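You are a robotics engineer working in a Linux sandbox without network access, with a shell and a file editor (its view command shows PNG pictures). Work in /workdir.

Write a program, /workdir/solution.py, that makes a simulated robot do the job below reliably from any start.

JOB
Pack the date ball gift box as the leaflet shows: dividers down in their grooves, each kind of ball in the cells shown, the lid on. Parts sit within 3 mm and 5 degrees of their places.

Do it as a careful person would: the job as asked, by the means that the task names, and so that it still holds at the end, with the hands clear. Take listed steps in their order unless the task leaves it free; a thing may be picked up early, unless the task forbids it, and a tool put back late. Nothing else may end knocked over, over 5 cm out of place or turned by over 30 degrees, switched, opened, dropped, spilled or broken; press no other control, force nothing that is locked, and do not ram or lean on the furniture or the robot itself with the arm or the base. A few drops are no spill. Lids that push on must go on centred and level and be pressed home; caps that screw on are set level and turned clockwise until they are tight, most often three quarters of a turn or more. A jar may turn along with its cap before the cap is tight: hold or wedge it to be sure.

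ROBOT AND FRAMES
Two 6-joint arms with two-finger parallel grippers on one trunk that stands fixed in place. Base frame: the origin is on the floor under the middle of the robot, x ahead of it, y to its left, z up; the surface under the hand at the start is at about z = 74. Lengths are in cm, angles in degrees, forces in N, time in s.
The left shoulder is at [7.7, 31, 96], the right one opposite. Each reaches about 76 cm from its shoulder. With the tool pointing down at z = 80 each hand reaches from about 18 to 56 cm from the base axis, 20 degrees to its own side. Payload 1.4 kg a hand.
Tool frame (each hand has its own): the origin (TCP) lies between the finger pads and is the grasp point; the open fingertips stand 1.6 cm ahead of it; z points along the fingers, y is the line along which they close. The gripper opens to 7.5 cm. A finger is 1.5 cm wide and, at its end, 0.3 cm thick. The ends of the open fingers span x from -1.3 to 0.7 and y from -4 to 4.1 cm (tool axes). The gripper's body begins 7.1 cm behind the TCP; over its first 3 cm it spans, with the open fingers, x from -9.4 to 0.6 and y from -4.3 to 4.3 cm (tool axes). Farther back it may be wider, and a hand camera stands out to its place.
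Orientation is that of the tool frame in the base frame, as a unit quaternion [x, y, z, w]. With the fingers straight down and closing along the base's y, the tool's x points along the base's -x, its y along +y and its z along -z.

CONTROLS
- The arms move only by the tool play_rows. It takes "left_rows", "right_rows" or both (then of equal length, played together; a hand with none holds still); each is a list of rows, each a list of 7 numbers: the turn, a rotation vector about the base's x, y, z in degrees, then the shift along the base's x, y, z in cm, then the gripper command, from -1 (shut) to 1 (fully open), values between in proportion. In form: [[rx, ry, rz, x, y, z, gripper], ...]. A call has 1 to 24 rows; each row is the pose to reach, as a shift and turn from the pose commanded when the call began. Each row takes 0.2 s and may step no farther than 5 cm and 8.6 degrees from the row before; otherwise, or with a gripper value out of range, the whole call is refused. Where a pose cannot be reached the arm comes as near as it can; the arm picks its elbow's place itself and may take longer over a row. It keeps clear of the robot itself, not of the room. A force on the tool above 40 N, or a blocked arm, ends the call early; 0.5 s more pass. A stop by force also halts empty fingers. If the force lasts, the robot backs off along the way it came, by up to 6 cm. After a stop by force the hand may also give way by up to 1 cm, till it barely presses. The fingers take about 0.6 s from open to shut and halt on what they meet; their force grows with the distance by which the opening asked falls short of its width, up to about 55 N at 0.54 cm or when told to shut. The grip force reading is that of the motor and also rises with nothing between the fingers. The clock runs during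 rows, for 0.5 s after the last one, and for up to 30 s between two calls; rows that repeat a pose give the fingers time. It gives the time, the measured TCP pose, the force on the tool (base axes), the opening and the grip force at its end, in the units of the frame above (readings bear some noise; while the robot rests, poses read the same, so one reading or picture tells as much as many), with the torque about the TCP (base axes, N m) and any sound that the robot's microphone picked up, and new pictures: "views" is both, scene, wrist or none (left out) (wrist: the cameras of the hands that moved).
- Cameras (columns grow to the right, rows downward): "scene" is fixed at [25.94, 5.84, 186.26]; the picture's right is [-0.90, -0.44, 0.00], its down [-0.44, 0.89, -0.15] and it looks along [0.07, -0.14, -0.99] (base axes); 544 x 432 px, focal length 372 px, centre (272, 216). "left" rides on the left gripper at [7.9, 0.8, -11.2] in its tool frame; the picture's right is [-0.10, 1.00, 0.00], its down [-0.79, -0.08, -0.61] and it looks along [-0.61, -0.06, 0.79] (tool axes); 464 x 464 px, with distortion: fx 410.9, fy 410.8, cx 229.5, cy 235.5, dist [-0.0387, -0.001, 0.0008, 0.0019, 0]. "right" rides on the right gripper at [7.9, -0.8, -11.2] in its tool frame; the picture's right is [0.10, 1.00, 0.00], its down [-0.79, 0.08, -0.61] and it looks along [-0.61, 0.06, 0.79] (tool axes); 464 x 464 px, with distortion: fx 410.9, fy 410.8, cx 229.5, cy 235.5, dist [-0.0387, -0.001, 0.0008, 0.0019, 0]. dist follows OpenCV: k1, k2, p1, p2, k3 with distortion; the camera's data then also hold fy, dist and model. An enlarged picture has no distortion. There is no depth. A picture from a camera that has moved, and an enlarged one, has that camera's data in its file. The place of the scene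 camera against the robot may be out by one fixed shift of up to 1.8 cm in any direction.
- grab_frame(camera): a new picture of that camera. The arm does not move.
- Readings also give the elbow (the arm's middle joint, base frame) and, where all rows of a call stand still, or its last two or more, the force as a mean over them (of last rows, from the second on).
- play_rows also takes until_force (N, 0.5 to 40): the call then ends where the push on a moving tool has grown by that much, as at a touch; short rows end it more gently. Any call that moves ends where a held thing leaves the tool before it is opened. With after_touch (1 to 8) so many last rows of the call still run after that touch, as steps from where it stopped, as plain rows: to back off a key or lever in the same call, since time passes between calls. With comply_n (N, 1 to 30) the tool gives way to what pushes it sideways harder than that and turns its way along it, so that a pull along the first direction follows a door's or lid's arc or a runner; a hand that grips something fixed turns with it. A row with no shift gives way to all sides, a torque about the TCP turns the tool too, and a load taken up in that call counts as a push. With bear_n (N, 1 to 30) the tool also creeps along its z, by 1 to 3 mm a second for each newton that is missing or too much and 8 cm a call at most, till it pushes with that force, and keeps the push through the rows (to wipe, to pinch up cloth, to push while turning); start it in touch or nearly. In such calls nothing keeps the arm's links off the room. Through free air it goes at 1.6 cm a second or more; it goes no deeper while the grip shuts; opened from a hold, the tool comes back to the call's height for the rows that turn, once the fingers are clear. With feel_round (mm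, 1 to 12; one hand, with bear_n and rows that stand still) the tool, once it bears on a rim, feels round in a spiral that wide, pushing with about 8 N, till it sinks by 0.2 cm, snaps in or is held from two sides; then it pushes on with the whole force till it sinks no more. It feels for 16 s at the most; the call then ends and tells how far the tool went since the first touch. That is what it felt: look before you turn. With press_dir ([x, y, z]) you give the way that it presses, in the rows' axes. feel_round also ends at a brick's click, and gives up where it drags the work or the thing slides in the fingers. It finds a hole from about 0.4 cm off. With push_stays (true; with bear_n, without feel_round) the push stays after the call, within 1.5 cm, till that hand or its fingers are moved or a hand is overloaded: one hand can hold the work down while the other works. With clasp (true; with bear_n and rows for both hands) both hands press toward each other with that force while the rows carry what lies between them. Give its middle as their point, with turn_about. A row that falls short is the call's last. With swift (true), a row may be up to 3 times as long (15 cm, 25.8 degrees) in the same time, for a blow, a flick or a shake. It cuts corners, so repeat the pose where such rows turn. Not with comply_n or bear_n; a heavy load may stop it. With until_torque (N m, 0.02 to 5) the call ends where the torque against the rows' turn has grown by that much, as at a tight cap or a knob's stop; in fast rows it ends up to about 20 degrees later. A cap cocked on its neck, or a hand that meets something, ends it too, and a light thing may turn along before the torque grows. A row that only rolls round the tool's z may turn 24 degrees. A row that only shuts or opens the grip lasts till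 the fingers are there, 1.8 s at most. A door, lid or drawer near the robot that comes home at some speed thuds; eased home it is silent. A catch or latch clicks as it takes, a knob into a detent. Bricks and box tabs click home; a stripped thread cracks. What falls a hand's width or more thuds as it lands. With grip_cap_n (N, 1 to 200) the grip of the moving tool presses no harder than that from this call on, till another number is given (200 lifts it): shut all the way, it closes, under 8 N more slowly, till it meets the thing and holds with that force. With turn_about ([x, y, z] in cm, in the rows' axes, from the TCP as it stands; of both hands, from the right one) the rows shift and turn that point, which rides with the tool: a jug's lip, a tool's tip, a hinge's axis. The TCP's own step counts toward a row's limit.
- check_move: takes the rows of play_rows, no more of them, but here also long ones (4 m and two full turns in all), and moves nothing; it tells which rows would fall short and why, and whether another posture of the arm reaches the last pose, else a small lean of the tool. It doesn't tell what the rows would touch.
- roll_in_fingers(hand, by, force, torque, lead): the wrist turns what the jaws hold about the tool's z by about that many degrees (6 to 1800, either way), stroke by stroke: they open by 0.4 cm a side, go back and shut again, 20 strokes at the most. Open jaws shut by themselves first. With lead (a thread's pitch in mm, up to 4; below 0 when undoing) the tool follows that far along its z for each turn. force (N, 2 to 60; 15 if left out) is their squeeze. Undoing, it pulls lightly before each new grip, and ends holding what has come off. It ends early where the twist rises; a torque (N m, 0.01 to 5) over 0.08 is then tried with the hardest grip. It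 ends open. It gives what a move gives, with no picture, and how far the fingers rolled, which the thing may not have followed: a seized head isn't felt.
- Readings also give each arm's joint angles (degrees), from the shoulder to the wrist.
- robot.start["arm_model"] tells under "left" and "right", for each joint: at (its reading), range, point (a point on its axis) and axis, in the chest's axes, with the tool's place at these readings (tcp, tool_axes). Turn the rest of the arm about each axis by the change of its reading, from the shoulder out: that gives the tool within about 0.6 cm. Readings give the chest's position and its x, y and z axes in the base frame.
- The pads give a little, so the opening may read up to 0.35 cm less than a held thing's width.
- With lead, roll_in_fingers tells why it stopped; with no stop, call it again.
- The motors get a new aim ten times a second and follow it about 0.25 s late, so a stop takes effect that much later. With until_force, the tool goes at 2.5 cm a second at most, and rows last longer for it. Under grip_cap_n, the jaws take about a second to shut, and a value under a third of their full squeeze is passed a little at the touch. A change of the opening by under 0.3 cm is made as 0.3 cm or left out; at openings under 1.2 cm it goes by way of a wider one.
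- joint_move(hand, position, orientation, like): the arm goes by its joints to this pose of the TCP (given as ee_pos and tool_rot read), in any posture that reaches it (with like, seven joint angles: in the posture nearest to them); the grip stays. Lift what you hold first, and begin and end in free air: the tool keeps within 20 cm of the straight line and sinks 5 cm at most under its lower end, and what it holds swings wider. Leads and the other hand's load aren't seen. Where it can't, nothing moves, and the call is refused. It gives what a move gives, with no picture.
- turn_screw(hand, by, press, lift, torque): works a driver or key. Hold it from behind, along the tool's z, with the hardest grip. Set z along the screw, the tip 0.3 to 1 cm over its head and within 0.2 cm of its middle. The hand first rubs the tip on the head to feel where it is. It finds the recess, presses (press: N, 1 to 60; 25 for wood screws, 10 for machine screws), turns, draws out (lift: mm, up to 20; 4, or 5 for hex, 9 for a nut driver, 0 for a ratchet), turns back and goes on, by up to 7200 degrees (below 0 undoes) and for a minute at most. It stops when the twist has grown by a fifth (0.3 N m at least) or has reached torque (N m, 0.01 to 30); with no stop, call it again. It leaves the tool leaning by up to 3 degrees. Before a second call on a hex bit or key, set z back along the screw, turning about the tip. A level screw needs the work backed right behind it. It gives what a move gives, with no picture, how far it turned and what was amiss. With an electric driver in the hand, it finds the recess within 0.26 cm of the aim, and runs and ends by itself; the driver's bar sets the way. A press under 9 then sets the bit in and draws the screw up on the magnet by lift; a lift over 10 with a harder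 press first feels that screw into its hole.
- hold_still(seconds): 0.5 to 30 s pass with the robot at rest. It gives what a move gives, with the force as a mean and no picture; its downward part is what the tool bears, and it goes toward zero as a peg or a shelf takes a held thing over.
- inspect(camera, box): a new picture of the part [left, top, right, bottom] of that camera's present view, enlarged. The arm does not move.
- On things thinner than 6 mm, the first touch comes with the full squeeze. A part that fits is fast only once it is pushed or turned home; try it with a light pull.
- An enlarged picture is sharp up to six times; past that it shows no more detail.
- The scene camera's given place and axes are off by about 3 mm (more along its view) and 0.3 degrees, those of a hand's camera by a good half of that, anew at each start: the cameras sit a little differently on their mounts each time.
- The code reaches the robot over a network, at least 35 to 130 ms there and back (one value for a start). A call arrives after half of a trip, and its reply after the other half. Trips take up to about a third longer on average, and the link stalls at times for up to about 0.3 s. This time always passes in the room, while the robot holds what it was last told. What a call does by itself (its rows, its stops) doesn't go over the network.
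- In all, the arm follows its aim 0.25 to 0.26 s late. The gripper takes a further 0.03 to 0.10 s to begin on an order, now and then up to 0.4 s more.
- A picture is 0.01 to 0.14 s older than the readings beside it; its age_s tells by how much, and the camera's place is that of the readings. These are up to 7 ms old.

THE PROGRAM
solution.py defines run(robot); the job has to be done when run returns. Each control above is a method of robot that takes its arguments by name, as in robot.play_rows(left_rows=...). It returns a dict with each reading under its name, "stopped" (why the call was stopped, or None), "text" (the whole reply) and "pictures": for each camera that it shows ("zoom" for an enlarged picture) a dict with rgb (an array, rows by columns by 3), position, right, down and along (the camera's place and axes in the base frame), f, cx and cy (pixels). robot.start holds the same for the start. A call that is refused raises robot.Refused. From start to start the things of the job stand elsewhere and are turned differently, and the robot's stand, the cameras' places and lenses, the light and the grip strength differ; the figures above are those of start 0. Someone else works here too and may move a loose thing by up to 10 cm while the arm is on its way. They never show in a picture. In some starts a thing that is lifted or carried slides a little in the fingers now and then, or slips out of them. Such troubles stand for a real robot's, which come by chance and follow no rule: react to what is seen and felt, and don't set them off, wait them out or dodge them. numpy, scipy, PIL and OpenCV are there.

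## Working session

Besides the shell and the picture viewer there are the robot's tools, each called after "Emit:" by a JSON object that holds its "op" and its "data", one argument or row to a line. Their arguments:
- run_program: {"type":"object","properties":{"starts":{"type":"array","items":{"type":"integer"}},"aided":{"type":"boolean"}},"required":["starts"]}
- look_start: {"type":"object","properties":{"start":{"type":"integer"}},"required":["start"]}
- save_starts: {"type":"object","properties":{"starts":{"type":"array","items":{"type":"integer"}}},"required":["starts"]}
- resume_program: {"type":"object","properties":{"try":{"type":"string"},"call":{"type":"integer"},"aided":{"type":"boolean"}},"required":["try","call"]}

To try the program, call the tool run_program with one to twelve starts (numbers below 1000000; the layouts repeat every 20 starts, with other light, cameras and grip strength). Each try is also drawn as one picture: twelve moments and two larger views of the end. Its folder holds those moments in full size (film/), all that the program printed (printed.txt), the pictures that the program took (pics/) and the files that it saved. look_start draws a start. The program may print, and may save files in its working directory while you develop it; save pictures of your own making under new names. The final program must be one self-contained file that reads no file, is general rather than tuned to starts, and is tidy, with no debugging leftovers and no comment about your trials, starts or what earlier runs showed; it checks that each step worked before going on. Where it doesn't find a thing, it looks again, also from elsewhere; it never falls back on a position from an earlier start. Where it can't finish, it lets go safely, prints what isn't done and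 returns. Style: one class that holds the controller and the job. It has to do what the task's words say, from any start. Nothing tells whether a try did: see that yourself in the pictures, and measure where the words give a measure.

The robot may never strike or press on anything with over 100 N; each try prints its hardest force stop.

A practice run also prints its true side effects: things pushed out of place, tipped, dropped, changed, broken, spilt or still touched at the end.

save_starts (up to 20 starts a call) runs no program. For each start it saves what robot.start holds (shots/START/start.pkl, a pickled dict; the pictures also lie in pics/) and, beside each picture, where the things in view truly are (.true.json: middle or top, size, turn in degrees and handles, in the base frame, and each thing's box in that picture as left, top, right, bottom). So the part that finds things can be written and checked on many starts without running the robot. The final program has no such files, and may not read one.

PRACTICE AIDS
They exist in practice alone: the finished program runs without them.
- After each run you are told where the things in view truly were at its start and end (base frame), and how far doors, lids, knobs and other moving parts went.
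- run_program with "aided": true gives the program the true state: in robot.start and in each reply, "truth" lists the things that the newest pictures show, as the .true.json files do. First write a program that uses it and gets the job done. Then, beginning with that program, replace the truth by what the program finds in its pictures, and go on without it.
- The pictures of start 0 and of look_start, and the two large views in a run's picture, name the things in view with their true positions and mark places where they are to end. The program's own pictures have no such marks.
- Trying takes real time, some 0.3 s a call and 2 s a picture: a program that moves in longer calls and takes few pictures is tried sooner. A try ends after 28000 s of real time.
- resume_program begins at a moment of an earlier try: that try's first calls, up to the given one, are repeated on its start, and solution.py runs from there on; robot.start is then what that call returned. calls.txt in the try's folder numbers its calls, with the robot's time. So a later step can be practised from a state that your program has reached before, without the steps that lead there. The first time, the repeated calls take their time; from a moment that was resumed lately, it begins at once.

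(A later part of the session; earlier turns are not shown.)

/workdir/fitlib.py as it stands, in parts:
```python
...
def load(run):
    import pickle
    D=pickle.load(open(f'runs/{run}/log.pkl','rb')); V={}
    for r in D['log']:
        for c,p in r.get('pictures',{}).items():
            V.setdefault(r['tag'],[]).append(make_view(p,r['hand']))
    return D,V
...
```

```bash
cd /workdir && cat src/b_models.py src/c_vision.py
```

```text
# ---------------------------------------------------------------- models of the parts

def block(x, y, z, stuff, bevel=0.0):
    return [min(x), min(y), min(z), max(x), max(y), max(z), stuff, bevel]


def make_shape(blocks, step=0.8):
    """A model made of blocks, with points strung along those edges that are edges of the whole."""
    blocks = np.array(blocks, float)
    rows = []
    for b, a in product(blocks, range(3)):
        length = b[3 + a] - b[a]
        if b[6] == BLANK or length < 0.22:
            continue
        n = max(1, round(length / (step if length > 3 else step / 2)))
        for signs, k in product(product((-1, 1), repeat=2), range(n)):
            outward = np.insert(signs, a, 0)
            point = (b[:3] + b[3:6] + outward * (b[3:6] - b[:3])) / 2
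            point[a] = b[a] + length * (k + 0.5) / n
            rows.append([*point, *np.eye(3)[a], *outward, length / n, b[6], b[7]])
    rows = np.array(rows).reshape(-1, 12)
    points, axes, outward = rows[:, :3], rows[:, 3:6], rows[:, 6:9]
    across, filled = np.cross(axes, outward), 0
    for probe in (outward, -outward, across, -across):
        p = (points + 0.01 * probe)[:, None]
        within = ((p > blocks[:, :3]) & (p < blocks[:, 3:6])).all(2)
        filled = filled + (within & (blocks[:, 6] == rows[:, 10:11])).any(1)
    rows = rows[filled % 2 == 1]
    return Bag(blocks=blocks, points=rows[:, :3], axes=rows[:, 3:6], outward=rows[:, 6:9], span=rows[:, 9],
               stuff=rows[:, 10], bevel=rows[:, 11])


def between(half, cuts, width):
    """The stretches that remain of -half..half when slots of this width are cut at these places."""
    ends = [-half] + [c + s * width / 2 for c in cuts for s in (-1, 1)] + [half]
    return list(zip(ends[::2], ends[1::2]))


def box_shape():
    blocks = [block((-5.8, 5.8), (-15, 15), (0, FLOOR), WOOD, 0.1)]
    for s in (-1, 1):
        blocks += [block((s * 4.9, s * 5.3), (-14.5, 14.5), (FLOOR, RIM), WOOD, 0.05),
                   block((-4.9, 4.9), (s * 14.1, s * 14.5), (FLOOR, RIM), WOOD, 0.05)]
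        for z, width in (((FLOOR, RIM - 0.2), 0.42), ((RIM - 0.2, RIM), 0.62)):
            blocks += [block((s * 4.6, s * 4.9), y, z, WOOD) for y in between(14.1, PITCH * np.arange(-2, 3), width)]
            blocks += [block(x, (s * 13.8, s * 14.1), z, WOOD) for x in between(4.6, [0], width)]
    return make_shape(blocks)


def divider_shape(long):
    """Along x, standing on z = 0. The long one has five slots from above, a short one has one from below."""
    half, cuts = (LONG_HALF, PITCH * np.arange(-2, 3)) if long else (SHORT_HALF, [0])
    layers = [((0, 1.07), [], 0), ((1.07, 2.0), cuts, 0.42), ((2.0, CARD_HEIGHT), cuts, 0.62)]
    return make_shape([block(x, (-0.145, 0.145), z if long else CARD_HEIGHT - np.array(z), RED)
                       for z, slots, width in layers for x in between(half, slots, width)], 0.6)


def rack_shape():
    middle = -2.5 * RACK_PITCH
    blocks = [block((-14.85, 14.85), (middle - 9.38, middle + 9.38), (0, RACK_TOP), WOOD, 0.3)]
    for s, y in product((-1, 1), between(9.25, RACK_PITCH * np.arange(-2.5, 3), 0.6)):
        blocks.append(block((s * 2.2, s * 3.4), middle + np.array(y), (RACK_TOP, RACK_TOP + 0.7), WOOD))
    return make_shape(blocks)


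def lid_shape():
    top = LID_HEIGHT
    blocks = [block((-5.73, 5.73), (-0.8, 0.8), (top, top + 0.03), WOOD),
              block((-1.3, 1.3), (-1.3, 1.3), (top, top + KNOB_HEIGHT), BLANK)]
    for s in (-1, 1):
        blocks += [block((s * 5.4, s * 5.7), (-14.9, 14.9), (0, top), RED),
                   block((-5.4, 5.4), (s * 14.6, s * 14.9), (0, top), RED),
                   block((s * 4.2, s * 5.4), (-14.6, 14.6), (top - 0.3, top), RED),
                   block((-4.2, 4.2), (s * 13.4, s * 14.6), (top - 0.3, top), RED),
                   block((s * 5.7, s * 5.73), (-0.8, 0.8), (0, top), WOOD)]
    return make_shape(blocks)


def body(name, shape, local, parent=None, slack=None):
    """Something with a pose, which may ride on another body."""
    return Bag(name=name, shape=shape, local=local, parent=parent, slack=slack)


def pose_of(thing):
    return thing.local if thing.parent is None else pose_of(thing.parent) @ thing.local


def rides_on(thing, other):
    return thing is other or (thing.parent is not None and rides_on(thing.parent, other))


def attach(thing, parent, slack):
    pose = pose_of(thing)
    thing.parent, thing.slack = parent, slack
    thing.local = pose if parent is None else inv(pose_of(parent)) @ pose


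# ---------------------------------------------------------------- pictures

def camera_frame(picture):
    T = np.eye(4)
    T[:3, :3] = Rot.from_matrix(np.c_[picture["right"], picture["down"], picture["along"]]).as_matrix()
    T[:3, 3] = picture["position"]
    return T


def make_view(picture, eye):
    """A picture, with the body that its camera rides on."""
    view = Bag(rgb=np.asarray(picture["rgb"], np.float32), eye=eye, dist=picture.get("dist"),
               f=np.array([picture["f"], picture.get("fy", picture["f"])], float),
               centre=np.array([picture["cx"], picture["cy"]]) - 0.5)
    return aimed(view)


def aimed(view):
    view.pose = pose_of(view.eye) @ view.eye.mount
    return view


def project(view, points):
    """Pixels and depths of points given in the base frame."""
    p = (np.asarray(points, float) - view.pose[:3, 3]) @ view.pose[:3, :3]
    xy = p[..., :2] / np.maximum(p[..., 2:], 0.01)
    if view.dist is not None:
        k1, k2, p1, p2 = view.dist[:4]
        x, y = np.clip(xy[..., 0], -1.5, 1.5), np.clip(xy[..., 1], -1.5, 1.5)
        r2 = x * x + y * y
        k = 1 + k1 * r2 + k2 * r2 * r2
        xy = np.stack([x * k + 2 * p1 * x * y + p2 * (r2 + 2 * x * x),
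                       y * k + 2 * p2 * x * y + p1 * (r2 + 2 * y * y)], -1)
    return xy * view.f + view.centre, p[..., 2]


def rays(view, pixels):
    xy = (np.asarray(pixels, float).reshape(-1, 2) - view.centre) / view.f
    if view.dist is not None:
        xy = cv2.undistortPoints(xy[:, None], np.eye(3), np.asarray(view.dist, float))[:, 0]
    return unit(np.c_[xy, np.ones(len(xy))] @ view.pose[:3, :3].T)


def at_height(view, pixels, z):
    eye, sight = view.pose[:3, 3], rays(view, pixels)
    return eye + sight * ((z - eye[2]) / np.minimum(sight[:, 2], -1e-3))[:, None]


def inside(view, pixels, margin=0):
    h, w = view.rgb.shape[:2]
    return ((pixels >= margin) & (pixels <= np.array([w - 1, h - 1]) - margin)).all(-1)


def sample(image, pixels):
    flat = np.clip(pixels.reshape(-1, 2), -9, 9999).astype(np.float32)
    grid = np.vstack([flat, np.zeros((1024 - len(flat) % 1024, 2), np.float32)]).reshape(-1, 1024, 2)
    out = cv2.remap(image, grid, None, cv2.INTER_LINEAR, borderMode=cv2.BORDER_REPLICATE)
    return out.reshape((-1,) + image.shape[2:])[:len(flat)].reshape(pixels.shape[:-1] + image.shape[2:])


def tones(rgb):
    """Redness, warmth and log brightness of colours."""
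    r, g, b = rgb[..., 0] + 4, rgb[..., 1] + 4, rgb[..., 2] + 4
    return np.stack([(r - g) / (r + g), (r - b) / (r + b), np.log(r + g + b)], -1)


def is_red(t):
    return (t[..., 0] > 0.3) & (t[..., 1] < t[..., 0] + 0.08)


def is_wood(t):
    return (t[..., 1] > 0.14) & (t[..., 1] > t[..., 0] + 0.06)


def is_gripper(t):
    return (t[..., 2] < 5.55) & (t[..., 1] < 0.14) & (t[..., 0] < 0.15)


def cast(origin, dirs, parts):
    """What rays meet first: the distance, the stuff, and the axis of the face."""
    dist, stuff, face = np.full(len(dirs), 1e3), np.full(len(dirs), PLAIN), np.full(len(dirs), 2)
    for part in parts:
        pose, b = pose_of(part), part.shape.blocks.astype(np.float32)
        o, d = apply(inv(pose), origin).astype(np.float32), (dirs @ pose[:3, :3]).astype(np.float32)
        d = 1 / np.where(np.abs(d) < 1e-7, 1e-7, d)
        t0, t1 = d * (b[:, :3].min(0) - o), d * (b[:, 3:6].max(0) - o)
        some = np.flatnonzero(np.minimum(t0, t1).max(1) < np.maximum(t0, t1).min(1))
        t0, t1 = (d[some].T[:, :, None] * (corner - o).T[:, None] for corner in (b[:, :3], b[:, 3:6]))
        near = np.minimum(t0, t1)
        enter = near.max(0)
        enter = np.where((enter < np.maximum(t0, t1).min(0)) & (enter > 0), enter, 1e4)
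        rows, first = np.arange(len(some)), enter.argmin(1)
        hit = enter[rows, first] < dist[some]
        rows, first, some = rows[hit], first[hit], some[hit]
        dist[some], stuff[some], face[some] = enter[rows, first], b[first, 6], near[:, rows, first].argmax(0)
    return dist, stuff, face


def subset(bag, keep):
    return Bag(**{name: value[keep] for name, value in vars(bag).items()})


def edges(view, parts):
    """The edges that a view should show, and the step of tone expected across each."""
    eye, found = view.pose[:3, 3], []
    for i, part in enumerate(parts):
        s, pose = part.shape, pose_of(part)
        sight = unit(s.points - apply(inv(pose), eye))
        side = np.cross(sight, s.axes)
        facing = (sight * s.outward < 0).sum(1)
        outline = unit(side) * np.sign((side * s.outward).sum(1))[:, None]
        rounded = s.points + s.bevel[:, None] * (np.where(facing[:, None] == 1, outline, unit(s.outward)) - s.outward)
        e = Bag(sharp=apply(pose, s.points), point=apply(pose, rounded), side=unit(side) @ pose[:3, :3].T,
                along=s.axes @ pose[:3, :3].T, span=s.span, own=s.stuff, part=np.full(len(side), i))
        found.append(subset(e, (facing > 0) & (norm(side) > 0.15)))
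    e = Bag(**{name: np.concatenate([vars(f)[name] for f in found]) for name in vars(found[0])})
    e.pixel, e.depth = project(view, e.point)
    e = subset(e, inside(view, e.pixel, 4) & (e.depth > 3))
    e = subset(e, cast(eye, unit(e.sharp - eye), parts)[0] > norm(e.sharp - eye) - 0.06)
    e.scale, far = view.f[0] / e.depth, norm(e.sharp - eye)
    off = e.side * np.maximum(0.04, 1.2 / e.scale)[:, None]
    (d0, s0, f0), (d1, s1, f1) = (cast(eye, unit(e.sharp + s * off - eye), parts) for s in (-1, 1))
    seen = ((d0 < far + 0.6) & (s0 == e.own)) | ((d1 < far + 0.6) & (s1 == e.own))
    seen &= (np.minimum(d0, d1) > far - 0.6) & (s0 != BLANK) & (s1 != BLANK)
    recess = (f0 == f1) & (f0 != 2) & (s0 == WOOD) & (np.abs(d0 - d1) > 0.22)
    e.tone = np.select([(s0 == RED) != (s1 == RED), s0 != s1, (f0 != f1) | recess], [0, 1, 2], -1)
    e.sign = np.select([e.tone == 0, e.tone == 1, recess], [2 * (s1 == RED) - 1, 2 * (s1 == WOOD) - 1, np.sign(d0 - d1)],
                       1 * (f1 == 2) - 1 * (f0 == 2))
    e.stuff = np.c_[s0, s1]
    e = subset(e, seen & (e.tone >= 0))
    tangent = (project(view, e.point + 0.05 * e.along)[0] - e.pixel) / 0.05
    e.normal = unit(tangent)[:, ::-1] * [1, -1]
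    e.normal *= np.sign(((project(view, e.point + 0.05 * e.side)[0] - e.pixel) * e.normal).sum(1))[:, None]
    e.half = unit(tangent) * np.minimum(0.35 * e.span * norm(tangent), 9)[:, None]
    return e


def measure(view, e, reach):
    """Up to three offsets across each edge, within reach, where the picture has the expected step."""
    r = int(np.clip(reach * np.median(e.scale), 2, 60)) + 3
    across, rows = np.arange(-r, r + 1), np.arange(len(e.pixel))
    line = e.pixel[:, None] + across[None, :, None] * e.normal[:, None]
    colour = sample(view.rgb, line[:, :, None] + np.linspace(-1, 1, 7)[:, None] * e.half[:, None, None]).mean(2)
    slope = norm(colour[:, 2:] - colour[:, :-2])
    before, at, after = slope[:, 1:-3], slope[:, 2:-2], slope[:, 3:-1]
    t = tones(colour)
    sides = t[:, 1:-5], t[:, 5:-1]
    step = (sides[1] - sides[0])[rows, :, e.tone]
    step = np.where(e.sign[:, None] == 0, np.abs(step), step * e.sign[:, None]) / STEP_NEEDED[e.tone, None]
    good = (at > before) & (at >= after) & (at > 5) & (step > 1) & inside(view, line[:, 3:-3], 3)
    for side, stuff in zip(sides, e.stuff.T[:, :, None]):
        good &= np.select([stuff == RED, stuff == WOOD], [is_red(side), is_wood(side)], side[..., 2] > 5.2)
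    offset = across[3:-3] + 0.5 * (before - after) / np.minimum(before - 2 * at + after, -1e-6)
    merit = np.where(good, at * np.minimum(step, 2), 0)
    best = np.argsort(-merit, axis=1)[:, :3]
    merit, offset = merit[rows[:, None], best], offset[rows[:, None], best]
    e.hidden = is_gripper(t[:, r - 3]) & is_gripper(t[:, r + 3])
    return np.where(merit > 0.3 * merit[:, :1], offset, 1e3)


def fit(views, parts, reaches):
    """Move the parts and the cameras, each within its slack, till the models lie on the pictures' edges.

    Each part is told how many of its edge points were found, and what share of the expected ones that is.
    """
    bodies = list({id(b): b for b in [v.eye for v in views] + parts if b.slack is not None}.values())
    start = [b.local.copy() for b in bodies]
    stiff = np.diag(1 / np.concatenate([b.slack for b in bodies]) ** 2)
    for part in parts:
        part.found, part.share = 0, 0.0
    for reach in reaches:
        rows = []
        for view in views:
            e = edges(aimed(view), parts)
            e = subset(e, (e.tone < 2) | (reach < 0.4))
            if not len(e.pixel):
                continue
            offsets = measure(view, e, reach)
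            lateral = ((e.pixel - view.centre) / view.f * e.normal).sum(1)
            pull = np.c_[e.normal, -lateral] * e.scale[:, None] @ view.pose[:3, :3].T
            columns = []
            for b in bodies:
                T = pose_of(b)
                share = np.array([rides_on(p, b) for p in parts], float)[e.part] - rides_on(view.eye, b)
                twist = np.radians(1) * np.cross(e.point - T[:3, 3], pull)
                columns.append(share[:, None] * np.c_[twist @ T[:3, :3], pull @ T[:3, :3]])
            rows.append((np.hstack(columns), offsets, e.scale, e.part, e.hidden, e.tone))
        if not rows:
            return
        J, offsets, scale, owner, hidden, tone = (np.concatenate(column) for column in zip(*rows))
        drift = np.concatenate([gap(np.eye(4), inv(T) @ b.local) for b, T in zip(bodies, start)])
        x = np.zeros(len(drift))
        for shrink in (1.5, 1.2, 1.0, 0.8, 0.65, 0.5, 0.4, 0.4):
            miss = offsets - (J @ x)[:, None]
            miss = miss[np.arange(len(miss)), np.abs(miss).argmin(1)]
            weight = np.clip(1 - (miss / np.maximum(reach * shrink * scale, 1.2)) ** 2, 0, 1) ** 2
            weight /= 0.5 ** 2 + (max(0.03, 0.3 * reach) * scale) ** 2
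            x = np.linalg.solve(J.T @ (J * weight[:, None]) + stiff, J.T @ (weight * (miss + J @ x)) - stiff @ drift)
        for b, step in zip(bodies, x.reshape(-1, 6)):
            b.local = b.local @ moved(np.eye(4), step)
    for i, part in enumerate(parts):
        counted = (owner == i) & ~hidden & ((tone < 2) | (part.name == "box"))
        part.found = int((counted & (weight > 0)).sum())
        part.share = part.found / max(counted.sum(), 1)
    for view in views:
        aimed(view)


def step_maps(view, spread):
    """For redness and warmth and twelve directions: whether the picture has such a step close by."""
    t = tones(cv2.GaussianBlur(view.rgb, (0, 0), 0.8))
    kernel = cv2.getStructuringElement(cv2.MORPH_ELLIPSE, (2 * spread + 1,) * 2)
    maps = []
    for k, kind in enumerate((is_red(t), is_wood(t))):
        dx, dy = (cv2.Sobel(np.ascontiguousarray(t[..., k]), cv2.CV_32F, *order) for order in ((1, 0), (0, 1)))
        strength = np.clip(np.hypot(dx, dy) / (3 * STEP_NEEDED[k]) - 0.4, 0, 1)
        strength *= cv2.dilate(kind.astype(np.uint8), np.ones((5, 5), np.uint8))
        angle = np.degrees(np.arctan2(dy, dx))
        for direction in range(0, 360, 30):
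            near = cv2.dilate(strength * (np.abs(wrap(angle - direction)) < 27), kernel)
            maps.append(cv2.GaussianBlur(near, (0, 0), 0.5 * spread))
    return np.array(maps)


def seek(view, parts, span, swing, step=0.7, taken=()):
    """Level poses of a group of parts, within span and swing of the first one's, that suit the outlines best."""
    pose = pose_of(parts[0])
    e = edges(aimed(view), parts)
    e = subset(e, e.tone < 2)
    if len(e.pixel) < 15:
        return []
    e = subset(e, np.unique(np.linspace(0, len(e.pixel) - 1, 140).astype(int)))
    maps = step_maps(view, int(np.clip(0.5 * step * np.median(e.scale), 1, 12)))
    shifts = np.array(list(product(np.arange(-span, span + 1e-6, step), repeat=2)))
    shifts = np.c_[shifts, np.zeros(len(shifts))]
    for other, radius in taken:
        shifts = shifts[norm(pose[:2, 3] + shifts[:, :2] - other[:2]) > radius]
    results = []
    for yaw in np.linspace(-swing, swing, 2 * int(swing / (4 * step)) + 3):
        about = frame(pose[:3, 3], yaw) @ frame(-pose[:3, 3])
        points = apply(about, e.point)
        tangent = project(view, apply(about, e.point + 0.05 * e.along))[0] - project(view, points)[0]
        angle = bearing((e.normal * e.sign[:, None]).T) + bearing(tangent.T) - bearing(e.half.T)
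        pixel = project(view, points + shifts[:, None])[0]
        within = inside(view, pixel)
        x, y = np.moveaxis(np.where(within[..., None], pixel + 0.5, 0).astype(int), -1, 0)
        score = (maps[12 * e.tone + np.round(angle / 30).astype(int) % 12, y, x] * within).mean(1)
        results += [(score[k], frame(shifts[k]) @ about @ pose) for k in np.argsort(-score)[:40]]
    best = []
    for score, T in sorted(results, key=lambda result: -result[0]):
        if len(best) < 3 and all(norm(T[:3, 3] - other[:3, 3]) > 1.5 for _, other in best):
            best.append((score, T))
    return best
```

```bash
cd /workdir && cat dev.py t_scene.py solution.py; cat shots/0/pics/000_scene.true.json | head -c 1500
```

```text
import numpy as np, pickle
from scipy.spatial.transform import Rotation as Rot
from kin import *
DOWN=Rot.from_quat([0,1,0,0])
def E(ax,a): return Rot.from_euler(ax,a,degrees=True)
def mk(p,R):
    T=np.eye(4);T[:3,:3]=R.as_matrix();T[:3,3]=p;return T
def campose(p):
    C=np.eye(4);C[:3,:3]=Rot.from_matrix(np.c_[p['right'],p['down'],p['along']]).as_matrix();C[:3,3]=p['position'];return C
class Dev:
    def __init__(s,robot):
        s.r=robot; st=s.st=robot.start
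        s.cmd={h:pose(st,h) for h in('left','right')}
        s.K={h:Kin(st,h) for h in('left','right')}
        s.q={h:np.array(st[h+'_joint angles'])[IDX] for h in('left','right')}
        s.X={h:np.linalg.inv(pose(st,h))@campose(st['pictures'][h]) for h in('left','right')}
        s.g={'left':1,'right':1}
        s.log=[]
    def rows(s,h,Ts,g=None,views='none',tag='',**kw):
        if g is not None: s.g[h]=g
        T0=s.cmd[h]
        rows=[[*map(float,Rot.from_matrix(T[:3,:3]@T0[:3,:3].T).as_rotvec(degrees=True)),*map(float,T[:3,3]-T0[:3,3]),s.g[h]] for T in Ts]
        r=s.r.play_rows(**{h+'_rows':rows},views=views,**kw)
        s.cmd[h]=Ts[-1].copy(); r['cmd']=Ts[-1].copy(); r['hand']=h; r['tag']=tag
        s.q[h]=np.array(r[h+'_joint angles'])[IDX]
        if r['stopped'] or 'out of reach' in r['text']: print('!!',r['text'])
        s.log.append(r); return r
    def go(s,h,T,g=None,views='none',hold=2,tag='',v=3,**kw):
        T0=s.cmd[h]
        rv=Rot.from_matrix(T[:3,:3]@T0[:3,:3].T).as_rotvec(degrees=True); d=T[:3,3]-T0[:3,3]
        n=int(max(np.linalg.norm(d)/v,np.linalg.norm(rv)/(2*v)))+1
        Ts=[mk(T0[:3,3]+d*k/n,Rot.from_rotvec(rv*k/n,degrees=True)*Rot.from_matrix(T0[:3,:3])) for k in range(1,n+1)]+[T]*hold
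        while len(Ts)>24:
            s.rows(h,Ts[:20],g); Ts=Ts[20:]
        return s.rows(h,Ts,g,views,tag,**kw)
    def view(s,h,P,az,el,dist,px=(232,105)):
        """tool pose so that P is seen at px from azimuth az (looking direction), elevation el"""
        d=np.array([(px[0]-229.5)/411,(px[1]-235.5)/411,1]);d/=np.linalg.norm(d)
        dt=s.X[h][:3,:3]@d
        a0=np.degrees(np.arctan2(-dt[0],dt[2]))
        R=E('z',az)*E('y',-((90-el)-a0))*DOWN
        cam=np.array(P)-dist*R.apply(dt)
        T=mk(cam-R.apply(s.X[h][:3,3]),R)
        q,e=s.K[h].ik(T,s.q[h]); 
        return T,q,e
    def zoom(s,cam,box,tag=''):
        r=s.r.inspect(camera=cam,box=[int(b) for b in box]); r['tag']=tag; r['hand']=cam; s.log.append(r); return r
    def save(s): pickle.dump(dict(start=s.st,log=s.log),open('log.pkl','wb'))
import sys,time,pickle,json
for f in ['a_geometry','b_models','c_vision']: exec(open(f'src/{f}.py').read())
np.set_printoptions(precision=2,suppress=True,linewidth=170)
def draw(view, parts, k=2):
    im = cv2.resize(view.rgb.astype(np.uint8), None, fx=k, fy=k, interpolation=cv2.INTER_CUBIC)
    e = edges(aimed(view), parts)
    for p, h, t in zip(e.pixel, e.half, e.tone):
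        a, b = ((p - 0.6 * h + .5) * k - .5) * 16, ((p + 0.6 * h + .5) * k - .5) * 16
        cv2.line(im, tuple(a.astype(int)), tuple(b.astype(int)), [(0, 255, 0), (0, 0, 255), (0, 255, 255)][t], 1, cv2.LINE_AA, 4)
    return im
if __name__=='__main__':
  t=time.time();S=dict(box=box_shape(),rack=rack_shape(),lid=lid_shape(),long=divider_shape(True),short=divider_shape(False));print(time.time()-t,{k:len(s.points) for k,s in S.items()})
  for s in range(20):
    st=pickle.load(open(f'shots/{s}/start.pkl','rb'));T=json.load(open(f'shots/{s}/pics/000_scene.true.json'))['things']
    p=st['pictures']['scene'];eye=body('scene',None,camera_frame(p));eye.mount=np.eye(4);v=make_view(p,eye)
    t=time.time()
    lid=body('lid',S['lid'],frame([55,-5,74+LID_REST]));rack=body('rack',S['rack'],frame([39,-28,74]));box=body('box',S['box'],frame([38,-5,74]))
    dv=[body('d',S['short' if k else 'long'],frame([0,-RACK_PITCH*k,RACK_TOP]),rack) for k in range(6)]
    out=[];taken=[]
    for g in([lid],[rack]+dv,[box]):
        r=seek(v,g,20,20,1.0,taken);g[0].local=r[0][1];r2=seek(v,g,2.1,4,0.5,taken);g[0].local=r2[0][1];taken.append((g[0].local[:3,3],11))
        out.append(f"{g[0].name} {g[0].local[:2,3]} {yaw_of(g[0].local):.0f} s={r[0][0]:.2f}/{r[1][0] if len(r)>1 else 0:.2f}/{r2[0][0]:.2f}")
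    print(s,' | '.join(out),'err rack',rack.local[:2,3]-T[1]['centre'][:2],'box',box.local[:2,3]-T[0]['centre'][:2],round(time.time()-t,1))
import sys; sys.path.insert(0,'/workdir')
from dev import *
def run(robot):
    D=Dev(robot); st=robot.start
    D.go('right',mk([25,-52,100],DOWN)); D.go('left',mk([25,52,100],DOWN),views='scene',tag='scene')
    T={t['name']:t for t in st['truth']}
    b=np.array(T['wooden gift box']['centre']); d=np.array(T['long divider']['centre'])
    def shot(h,P,az,el,dist,tag):
        Tt,q,e=D.view(h,P,az,el,dist)
        if e>0.01 or Tt[2,3]<84: print('skip',tag); return
        D.go(h,Tt,views='wrist',tag=tag,hold=3)
    shot('left',b,-55,40,32,'boxL1');shot('left',b,-20,45,36,'boxL2');shot('left',b,-80,55,36,'boxL3')
    shot('left',[42,28,76],0,65,40,'ballL1');shot('left',[38,28,76],-20,55,36,'ballL2')
    D.go('left',mk([25,52,100],DOWN))
    shot('right',d+[0,-7,0],0,60,32,'rack1');shot('right',d+[0,-7,0],-50,50,32,'rack2');shot('right',d+[0,-7,0],60,50,32,'rack3')
    shot('right',b,70,50,34,'box3');shot('right',b,0,40,36,'box2');shot('right',b,0,60,36,'box1')
    h='right';K=D.K[h]
    D.go(h,mk([b[0]-2,b[1]-6,95],E('y',-10)*DOWN))
    r=D.go(h,mk([b[0]-2,b[1]-6,84],E('y',-10)*DOWN),tag='near',views='wrist',hold=3)
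    dead=np.array([0.2,0.6,0.4,0.6,0.7,0.4])
    if st['left_ee_pos'][0]>30:
      for j in range(6):
        for sg in (1,-1):
            q0=D.q[h].copy(); amp=dead[j]
            for k in range(9):
                q=q0.copy(); q[j]+=sg*amp
                r=D.rows(h,[K.fk(q),K.fk(q0)],tag=f'p{j}',views='wrist' if k in(4,8) else 'none'); r['amp']=sg*amp
                amp+=0.1 if j in(0,1,2) else 0.15
    D.save()
{"time_s": 0.0, "things": [{"name": "wooden gift box", "centre": [42.3, -14.3, 75.5], "size": [30.0, 11.6, 3.0], "yaw": -84.0, "tilt": 0, "foot_top_z": [74.0, 77.0], "box": [219, 139, 288, 241]}, {"name": "long divider", "centre": [42.2, -37.5, 76.3], "size": [28.0, 0.3, 2.2], "yaw": -4.0, "tilt": 0, "foot_top_z": [75.2, 77.4], "box": [248, 100, 311, 135]}, {"name": "short divider", "centre": [42.0, -40.6, 76.3], "size": [9.6, 0.3, 2.2], "yaw": -4.0, "tilt": 0, "foot_top_z": [75.2, 77.4], "box": [279, 106, 306, 124]}, {"name": "short divider", "centre": [41.7, -43.7, 76.3], "size": [9.6, 0.3, 2.2], "yaw": -4.0, "tilt": 0, "foot_top_z": [75.2, 77.4], "box": [284, 97, 311, 116]}, {"name": "short divider", "centre": [41.5, -46.8, 76.3], "size": [9.6, 0.3, 2.2], "yaw": -4.0, "tilt": 0, "foot_top_z": [75.2, 77.4], "box": [289, 89, 316, 108]}, {"name": "short divider", "centre": [41.3, -49.9, 76.3], "size": [9.6, 0.3, 2.2], "yaw": -4.0, "tilt": 0, "foot_top_z": [75.2, 77.4], "box": [293, 81, 321, 100]}, {"name": "short divider", "centre": [41.0, -53.0, 76.3], "size": [9.6, 0.3, 2.2], "yaw": -4.0, "tilt": 0, "foot_top_z": [75.2, 77.4], "box": [298, 74, 326, 92]}, {"name": "coconut ball", "centre": [54.0, 23.8, 76.0], "size": [3.4, 3.3, 3.2], "yaw": -134.0, "tilt": 0, "foot_top_z": [74.4, 77.6], "box": [153, 279, 165, 291]}, {"name": "plain date ball", "centre": [57.1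, 18.1, 76.0], "size": [3.4, 3.3, 3.2], "yaw": 174.0, "tilt": 0, "foot_top_z": [74.4, 77.6], "box": [154, 257, 165, 26
```

View /workdir/start0/pics/000_scene.png

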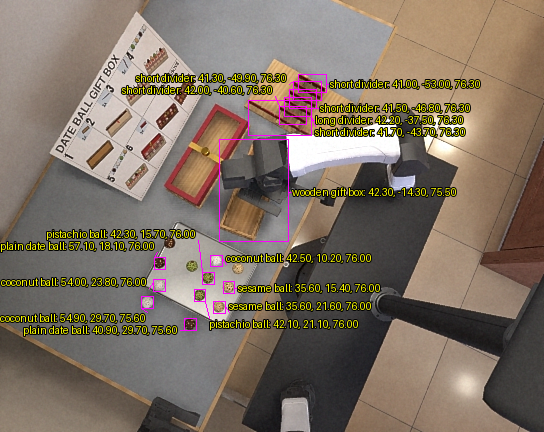

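```bash
cd /workdir && cat kin.py fitlib.py mont.py; ls runs runs/006_start0 runs/006_start0/pics; python3 -c "
import pickle
d=pickle.load(open('runs/006_start0/log.pkl','rb'))
print(d['start'].keys()); print(d['start']['arm_model']); print(d['log'][3]['text']); print([r['tag'] for r in d['log']][:20])
print(d['start']['pictures']['left'].keys())
"
```

```text
import numpy as np
from scipy.spatial.transform import Rotation as Rot
IDX=[0,1,3,4,5,6]
class Kin:
    def __init__(s,start,h):
        m=start['arm_model'][h]
        s.at=np.array(m['at'])[IDX]; s.rng=np.array(m['range'])[IDX]
        s.pt=np.array(m['point'])[IDX]; s.ax=np.array(m['axis'])[IDX]; s.ax/=np.linalg.norm(s.ax,axis=1)[:,None]
        s.T0=np.eye(4); s.T0[:3,:3]=Rot.from_matrix(np.array(m['tool_axes']).T).as_matrix(); s.T0[:3,3]=m['tcp']
        s.C=np.eye(4); s.C[:3,:3]=np.array(start['chest axes']).T; s.C[:3,3]=start['chest position']
    def fk(s,q,jac=False):
        T=s.C.copy(); A=[];P=[]
        for i in range(6):
            A.append(T[:3,:3]@s.ax[i]); P.append(T[:3,:3]@s.pt[i]+T[:3,3])
            R=Rot.from_rotvec(s.ax[i]*np.radians(q[i]-s.at[i])).as_matrix()
            M=np.eye(4); M[:3,:3]=R; M[:3,3]=s.pt[i]-R@s.pt[i]
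            T=T@M
        T=T@s.T0
        if not jac: return T
        A=np.array(A);P=np.array(P)
        return T,np.vstack([A.T,np.radians(1)*np.cross(A,T[:3,3]-P).T])
    def ik(s,T,q0,lim=True):
        q=np.array(q0,float)
        for it in range(60):
            F,J=s.fk(q,True)
            e=np.r_[Rot.from_matrix(T[:3,:3]@F[:3,:3].T).as_rotvec(degrees=True),T[:3,3]-F[:3,3]]
            if np.abs(e).max()<1e-4: break
            dq=np.linalg.solve(J.T@J+1e-4*np.eye(6),J.T@e)
            q+=dq*min(1,15/np.abs(dq).max())
            if lim: q=np.clip(q,s.rng[:,0],s.rng[:,1])
        return q,np.abs(e).max()
def pose(r,h):
    T=np.eye(4); T[:3,:3]=Rot.from_quat(r[h+'_tool_rot']).as_matrix(); T[:3,3]=r[h+'_ee_pos']; return T
from mod import *
def fit_simple(views,parts,reaches=(1.5,0.8,0.4,0.2,0.15),tones_=None,verbose=False,dof=None):
    """move all views together (camera correction) to fit fixed parts"""
    for reach in reaches:
        obs=[]
        for v in views:
            for p in parts:
                e=edges(v,p,parts)
                if reach>0.35:
                    k=e.tone<2; e=Bag(**{a:b[k] for a,b in vars(e).items()})
                if len(e.pix)==0: continue
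                obs.append((v,p,e,measure(v,e,reach)))
        for it in range(6):
            o=np.mean([apply(p.pose,e.local).mean(0) for v,p,e,m in obs],0)
            H=np.diag([1/9]*3+[1/4]*3);g=np.zeros(6);n=0;tot=0;ss=[]
            for v,p,e,m in obs:
                X=apply(p.pose,e.local); pix,_=project(v,X)
                r=m-((pix-e.pix)*e.normal).sum(1)[:,None]
                r=np.where(np.isnan(r),1e3,r); r=r[np.arange(len(r)),np.abs(r).argmin(1)]
                G=np.stack([((project(v,X+0.01*a)[0]-pix)*e.normal).sum(1)/0.01 for a in np.eye(3)],1)
                J=np.c_[np.radians(1)*np.cross(X-o,G),G]
                c=np.maximum(reach*e.scale*(1.0,0.8,0.6,0.5,0.4,0.35)[it],1.0)
                w=np.clip(1-(r/c)**2,0,1)**2/(0.3**2+(0.015*e.scale)**2)
                H+=J.T@(J*w[:,None]);g+=J.T@(w*r);n+=(w>0).sum();tot+=len(w);ss+=list((r/e.scale)[w>0])
            d=np.linalg.solve(H,g)
            M=frame(o+d[3:])@moved(np.eye(4),np.r_[d[:3],0,0,0])@frame(-o)
            for v in views: v.pose=inv(M)@v.pose
        if verbose: print(reach,n,tot,np.std(ss).round(3))
    return n,tot,np.std(ss)
def load(run):
    import pickle
    D=pickle.load(open(f'runs/{run}/log.pkl','rb')); V={}
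    for r in D['log']:
        for c,p in r.get('pictures',{}).items():
            V.setdefault(r['tag'],[]).append(make_view(p,r['hand']))
    return D,V
def calib(groups,fn,P,free,pose,reach=0.2,rounds=3,prior=0.3):
    P=dict(P)
    for rd in range(rounds):
        part=Bag(shape=fn(**P),pose=pose)
        dP=[]
        for k in free:
            Q=dict(P);Q[k]+=1e-4; s2=fn(**Q)
            if len(s2.points)!=len(part.shape.points): Q[k]-=2e-4; dP.append((part.shape.points-fn(**Q).points)/1e-4)
            else: dP.append((s2.points-part.shape.points)/1e-4)
        dP=np.array(dP)
        n=len(free)+6*len(groups);H=np.eye(n)*1e-3;g=np.zeros(n);H[:len(free),:len(free)]+=np.eye(len(free))/prior**2;ss=[]
        for gi,vs in enumerate(groups):
            for v in vs:
                e=edges(v,part,[part])
                if len(e.pix)==0: continue
                m=measure(v,e,reach);X=apply(pose,e.local);pix=e.pix
                r=np.where(np.isnan(m),1e3,m); r=r[np.arange(len(r)),np.abs(r).argmin(1)]
                G=np.stack([((project(v,X+0.01*a)[0]-pix)*e.normal).sum(1)/0.01 for a in np.eye(3)],1)
                J=np.zeros((len(r),n)); J[:,len(free)+6*gi:len(free)+6*gi+6]=np.c_[np.radians(1)*np.cross(X-pose[:3,3],G),G]
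                J[:,:len(free)]=np.einsum('kij,ij->ik',dP[:,e.id]@pose[:3,:3].T,G)
                c=np.maximum(reach*e.scale,1.0)
                w=np.clip(1-(r/c)**2,0,1)**2/(0.3**2+(0.015*e.scale)**2)
                H+=J.T@(J*w[:,None]);g+=J.T@(w*r);ss+=list((r/e.scale)[w>0])
        d=np.linalg.solve(H,g);sd=np.sqrt(np.diag(np.linalg.inv(H)))
        for i,k in enumerate(free): P[k]+=d[i]
        for gi,vs in enumerate(groups):
            x=d[len(free)+6*gi:][:6];o=pose[:3,3]
            M=frame(o+x[3:])@moved(np.eye(4),np.r_[x[:3],0,0,0])@frame(-o)
            for v in vs: v.pose=inv(M)@v.pose
    print(len(ss),np.std(ss).round(4),' '.join(f'{k}={P[k]:.3f}({sd[i]:.3f})' for i,k in enumerate(free)))
    return P
def load4():
    import pickle
    L=pickle.load(open('runs/004_start3/log.pkl','rb'))
    z=[make_view(r['pictures']['zoom']) for r in L if 'zoom' in r.get('pictures',{})]
    return [z[8*k:8*k+8] for k in range(6)]
import sys
from PIL import Image, ImageDraw
def mont(out,files,cols=3,size=None):
    ims=[Image.open(f).convert('RGB') for f in files]
    if size: ims=[im.resize((size,int(size*im.size[1]/im.size[0])),Image.LANCZOS) for im in ims]
    w=max(i.size[0] for i in ims);h=max(i.size[1] for i in ims)
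    rows=(len(ims)+cols-1)//cols
    W=Image.new('RGB',(w*cols,h*rows))
    for k,im in enumerate(ims):
        ImageDraw.Draw(im).text((3,3),'/'.join(files[k].split('/')[-3::2]),fill=(255,255,0))
        W.paste(im,(w*(k%cols),h*(k//cols)))
    W.save(out); print([i.size for i in ims])
if __name__=='__main__':
    mont(sys.argv[1],sys.argv[4:],int(sys.argv[2]),int(sys.argv[3]))
runs:
002_start1
003_start1
004_start3
005_start1
006_start0
006_start2
006_start3
006_start7

runs/006_start0:
calls.txt
film
film.png
log.pkl
pics
printed.txt
solution.py

runs/006_start0/pics:
000_left.json
000_left.png
000_right.json
000_right.png
000_scene.json
000_scene.png
002_scene.json
002_scene.png
003_left.json
003_left.png
005_left.json
005_left.png
006_left.json
006_left.png
008_left.json
008_left.png
010_right.json
010_right.png
012_right.json
012_right.png
013_right.json
013_right.png
015_right.json
015_right.png
016_right.json
016_right.png
018_right.json
018_right.png
020_right.json
020_right.png
dict_keys(['stopped', 'text', 't', 'left_ee_pos', 'left_tool_rot', 'left_ft_force', 'left_moment', 'left_grip_width', 'left_finger_force', 'left_joint angles', 'left_elbow', 'right_ee_pos', 'right_tool_rot', 'right_ft_force', 'right_moment', 'right_grip_width', 'right_finger_force', 'right_joint angles', 'right_elbow', 'chest position', 'chest axes', 'truth', 'pictures', 'arm_model'])
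{'left': {'at': [-30.17, 5.0, 0.0, 96.18, 78.59, 90.48, -29.76], 'range': [[-148.0, 173.0], [-88.0, 118.0], [0.0, 0.0], [2.0, 175.0], [-88.0, 88.0], [2.0, 178.0], [-118.0, 118.0]], 'point': [[6.0, 30.0, -4.09], [7.73, 31.0, 0.0], [7.73, 31.0, 0.0], [9.72, 32.16, 26.3], [31.5, 44.82, 27.44], [34.94, 46.82, 20.05], [31.53, 44.87, 16.51]], 'axis': [[0.0, 0.0, -1.0], [-0.5025, 0.8646, 0.0], [0.0, 0.0, 0.0], [-0.5025, 0.8646, 0.0], [-0.5025, 0.8646, 0.0], [0.8646, 0.5025, 0.004], [0.0008, -0.0093, 1.0]], 'slides': [False, False, False, False, False, False, False], 'tcp': [27.12, 44.96, 3.41], 'tool_axes': [[-1.0, -0.0072, 0.0007], [-0.0072, 0.9999, 0.0093], [-0.0008, 0.0093, -1.0]]}, 'right': {'at': [31.34, 16.02, 0.0, 83.56, 79.94, 89.45, 31.12], 'range': [[-148.0, 173.0], [-88.0, 118.0], [0.0, 0.0], [2.0, 175.0], [-88.0, 88.0], [2.0, 178.0], [-118.0, 118.0]], 'point': [[6.0, -30.0, -4.09], [7.71, -28.96, 0.0], [7.71, -28.96, 0.0], [13.93, -25.17, 25.38], [35.41, -12.08, 27.21], [38.84, -10.0, 19.85], [35.48, -12.01, 16.28]], 'axis': [[0.0, 0.0, 1.0], [-0.5202, 0.8541, 0.0], [0.0, 0.0, 0.0], [-0.5202, 0.8541, 0.0], [-0.5202, 0.8541, 0.0], [-0.854, -0.5202, -0.0084], [0.0023, 0.0125, -0.9999]], 'slides': [False, False, False, False, False, False, False], 'tcp': [31.11, -11.86, 3.18], 'tool_axes': [[-1.0, -0.004, -0.0023], [-0.004, 0.9999, 0.0125], [0.0023, 0.0125, -0.9999]]}}
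t: 12.8
left_ee_pos: [29.83, -9.47, 94.35]
left_tool_rot: [0.173, 0.961, -0.043, 0.212]
left_ft_force: [-1.0, 4.3, -1.6]
left_mean force: [-1.94, 5.44, -1.7]
left_moment: [-0.05, -0.02, -0.06]
left_grip_width: 7.5
left_finger_force: 0.0
left_joint angles: [61.2, 31.9, 0.0, 72.2, 56.1, 105.7, 38.1]
left_elbow: [13.71, 16.02, 118.39]
right_ee_pos: [25.13, -51.88, 100.05]
right_tool_rot: [0.004, 1.0, -0.006, 0.003]
right_ft_force: [-2.4, 2.0, -2.2]
right_mean force: [-2.09, 2.2, -1.88]
right_moment: [-0.03, -0.05, -0.04]
right_grip_width: 7.5
right_finger_force: 0.1
right_joint angles: [-42.8, 10.3, 0.0, 88.5, 80.4, 90.3, -42.4]
right_elbow: [10.89, -34.62, 122.01]
left joints allow a turn about the tool's z of: [160.0, -80.0]
chest position: [-0.01, 0.0, 95.99]
chest axes: [[1.0, 0.0, 0.0], [0.0, 1.0, 0.0], [0.0, 0.0, 1.0]]
['', 'scene', 'boxL1', 'boxL2', 'ballL1', 'ballL2', '', 'rack1', 'rack2', 'rack3', 'box3', 'box2', 'box1', '', 'near']
dict_keys(['position', 'right', 'down', 'along', 'f', 'cx', 'cy', 'fy', 'dist', 'model', 'age_s', 'rgb'])
```

```bash
cd /workdir && python3 mont.py v/m.png 3 464 runs/006_start0/pics/{003_left,006_left,010_right,018_right,020_right}.png runs/006_start7/pics/002_scene.png
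```

```text
[(464, 464), (464, 464), (464, 464), (464, 464), (464, 464), (464, 368)]
```

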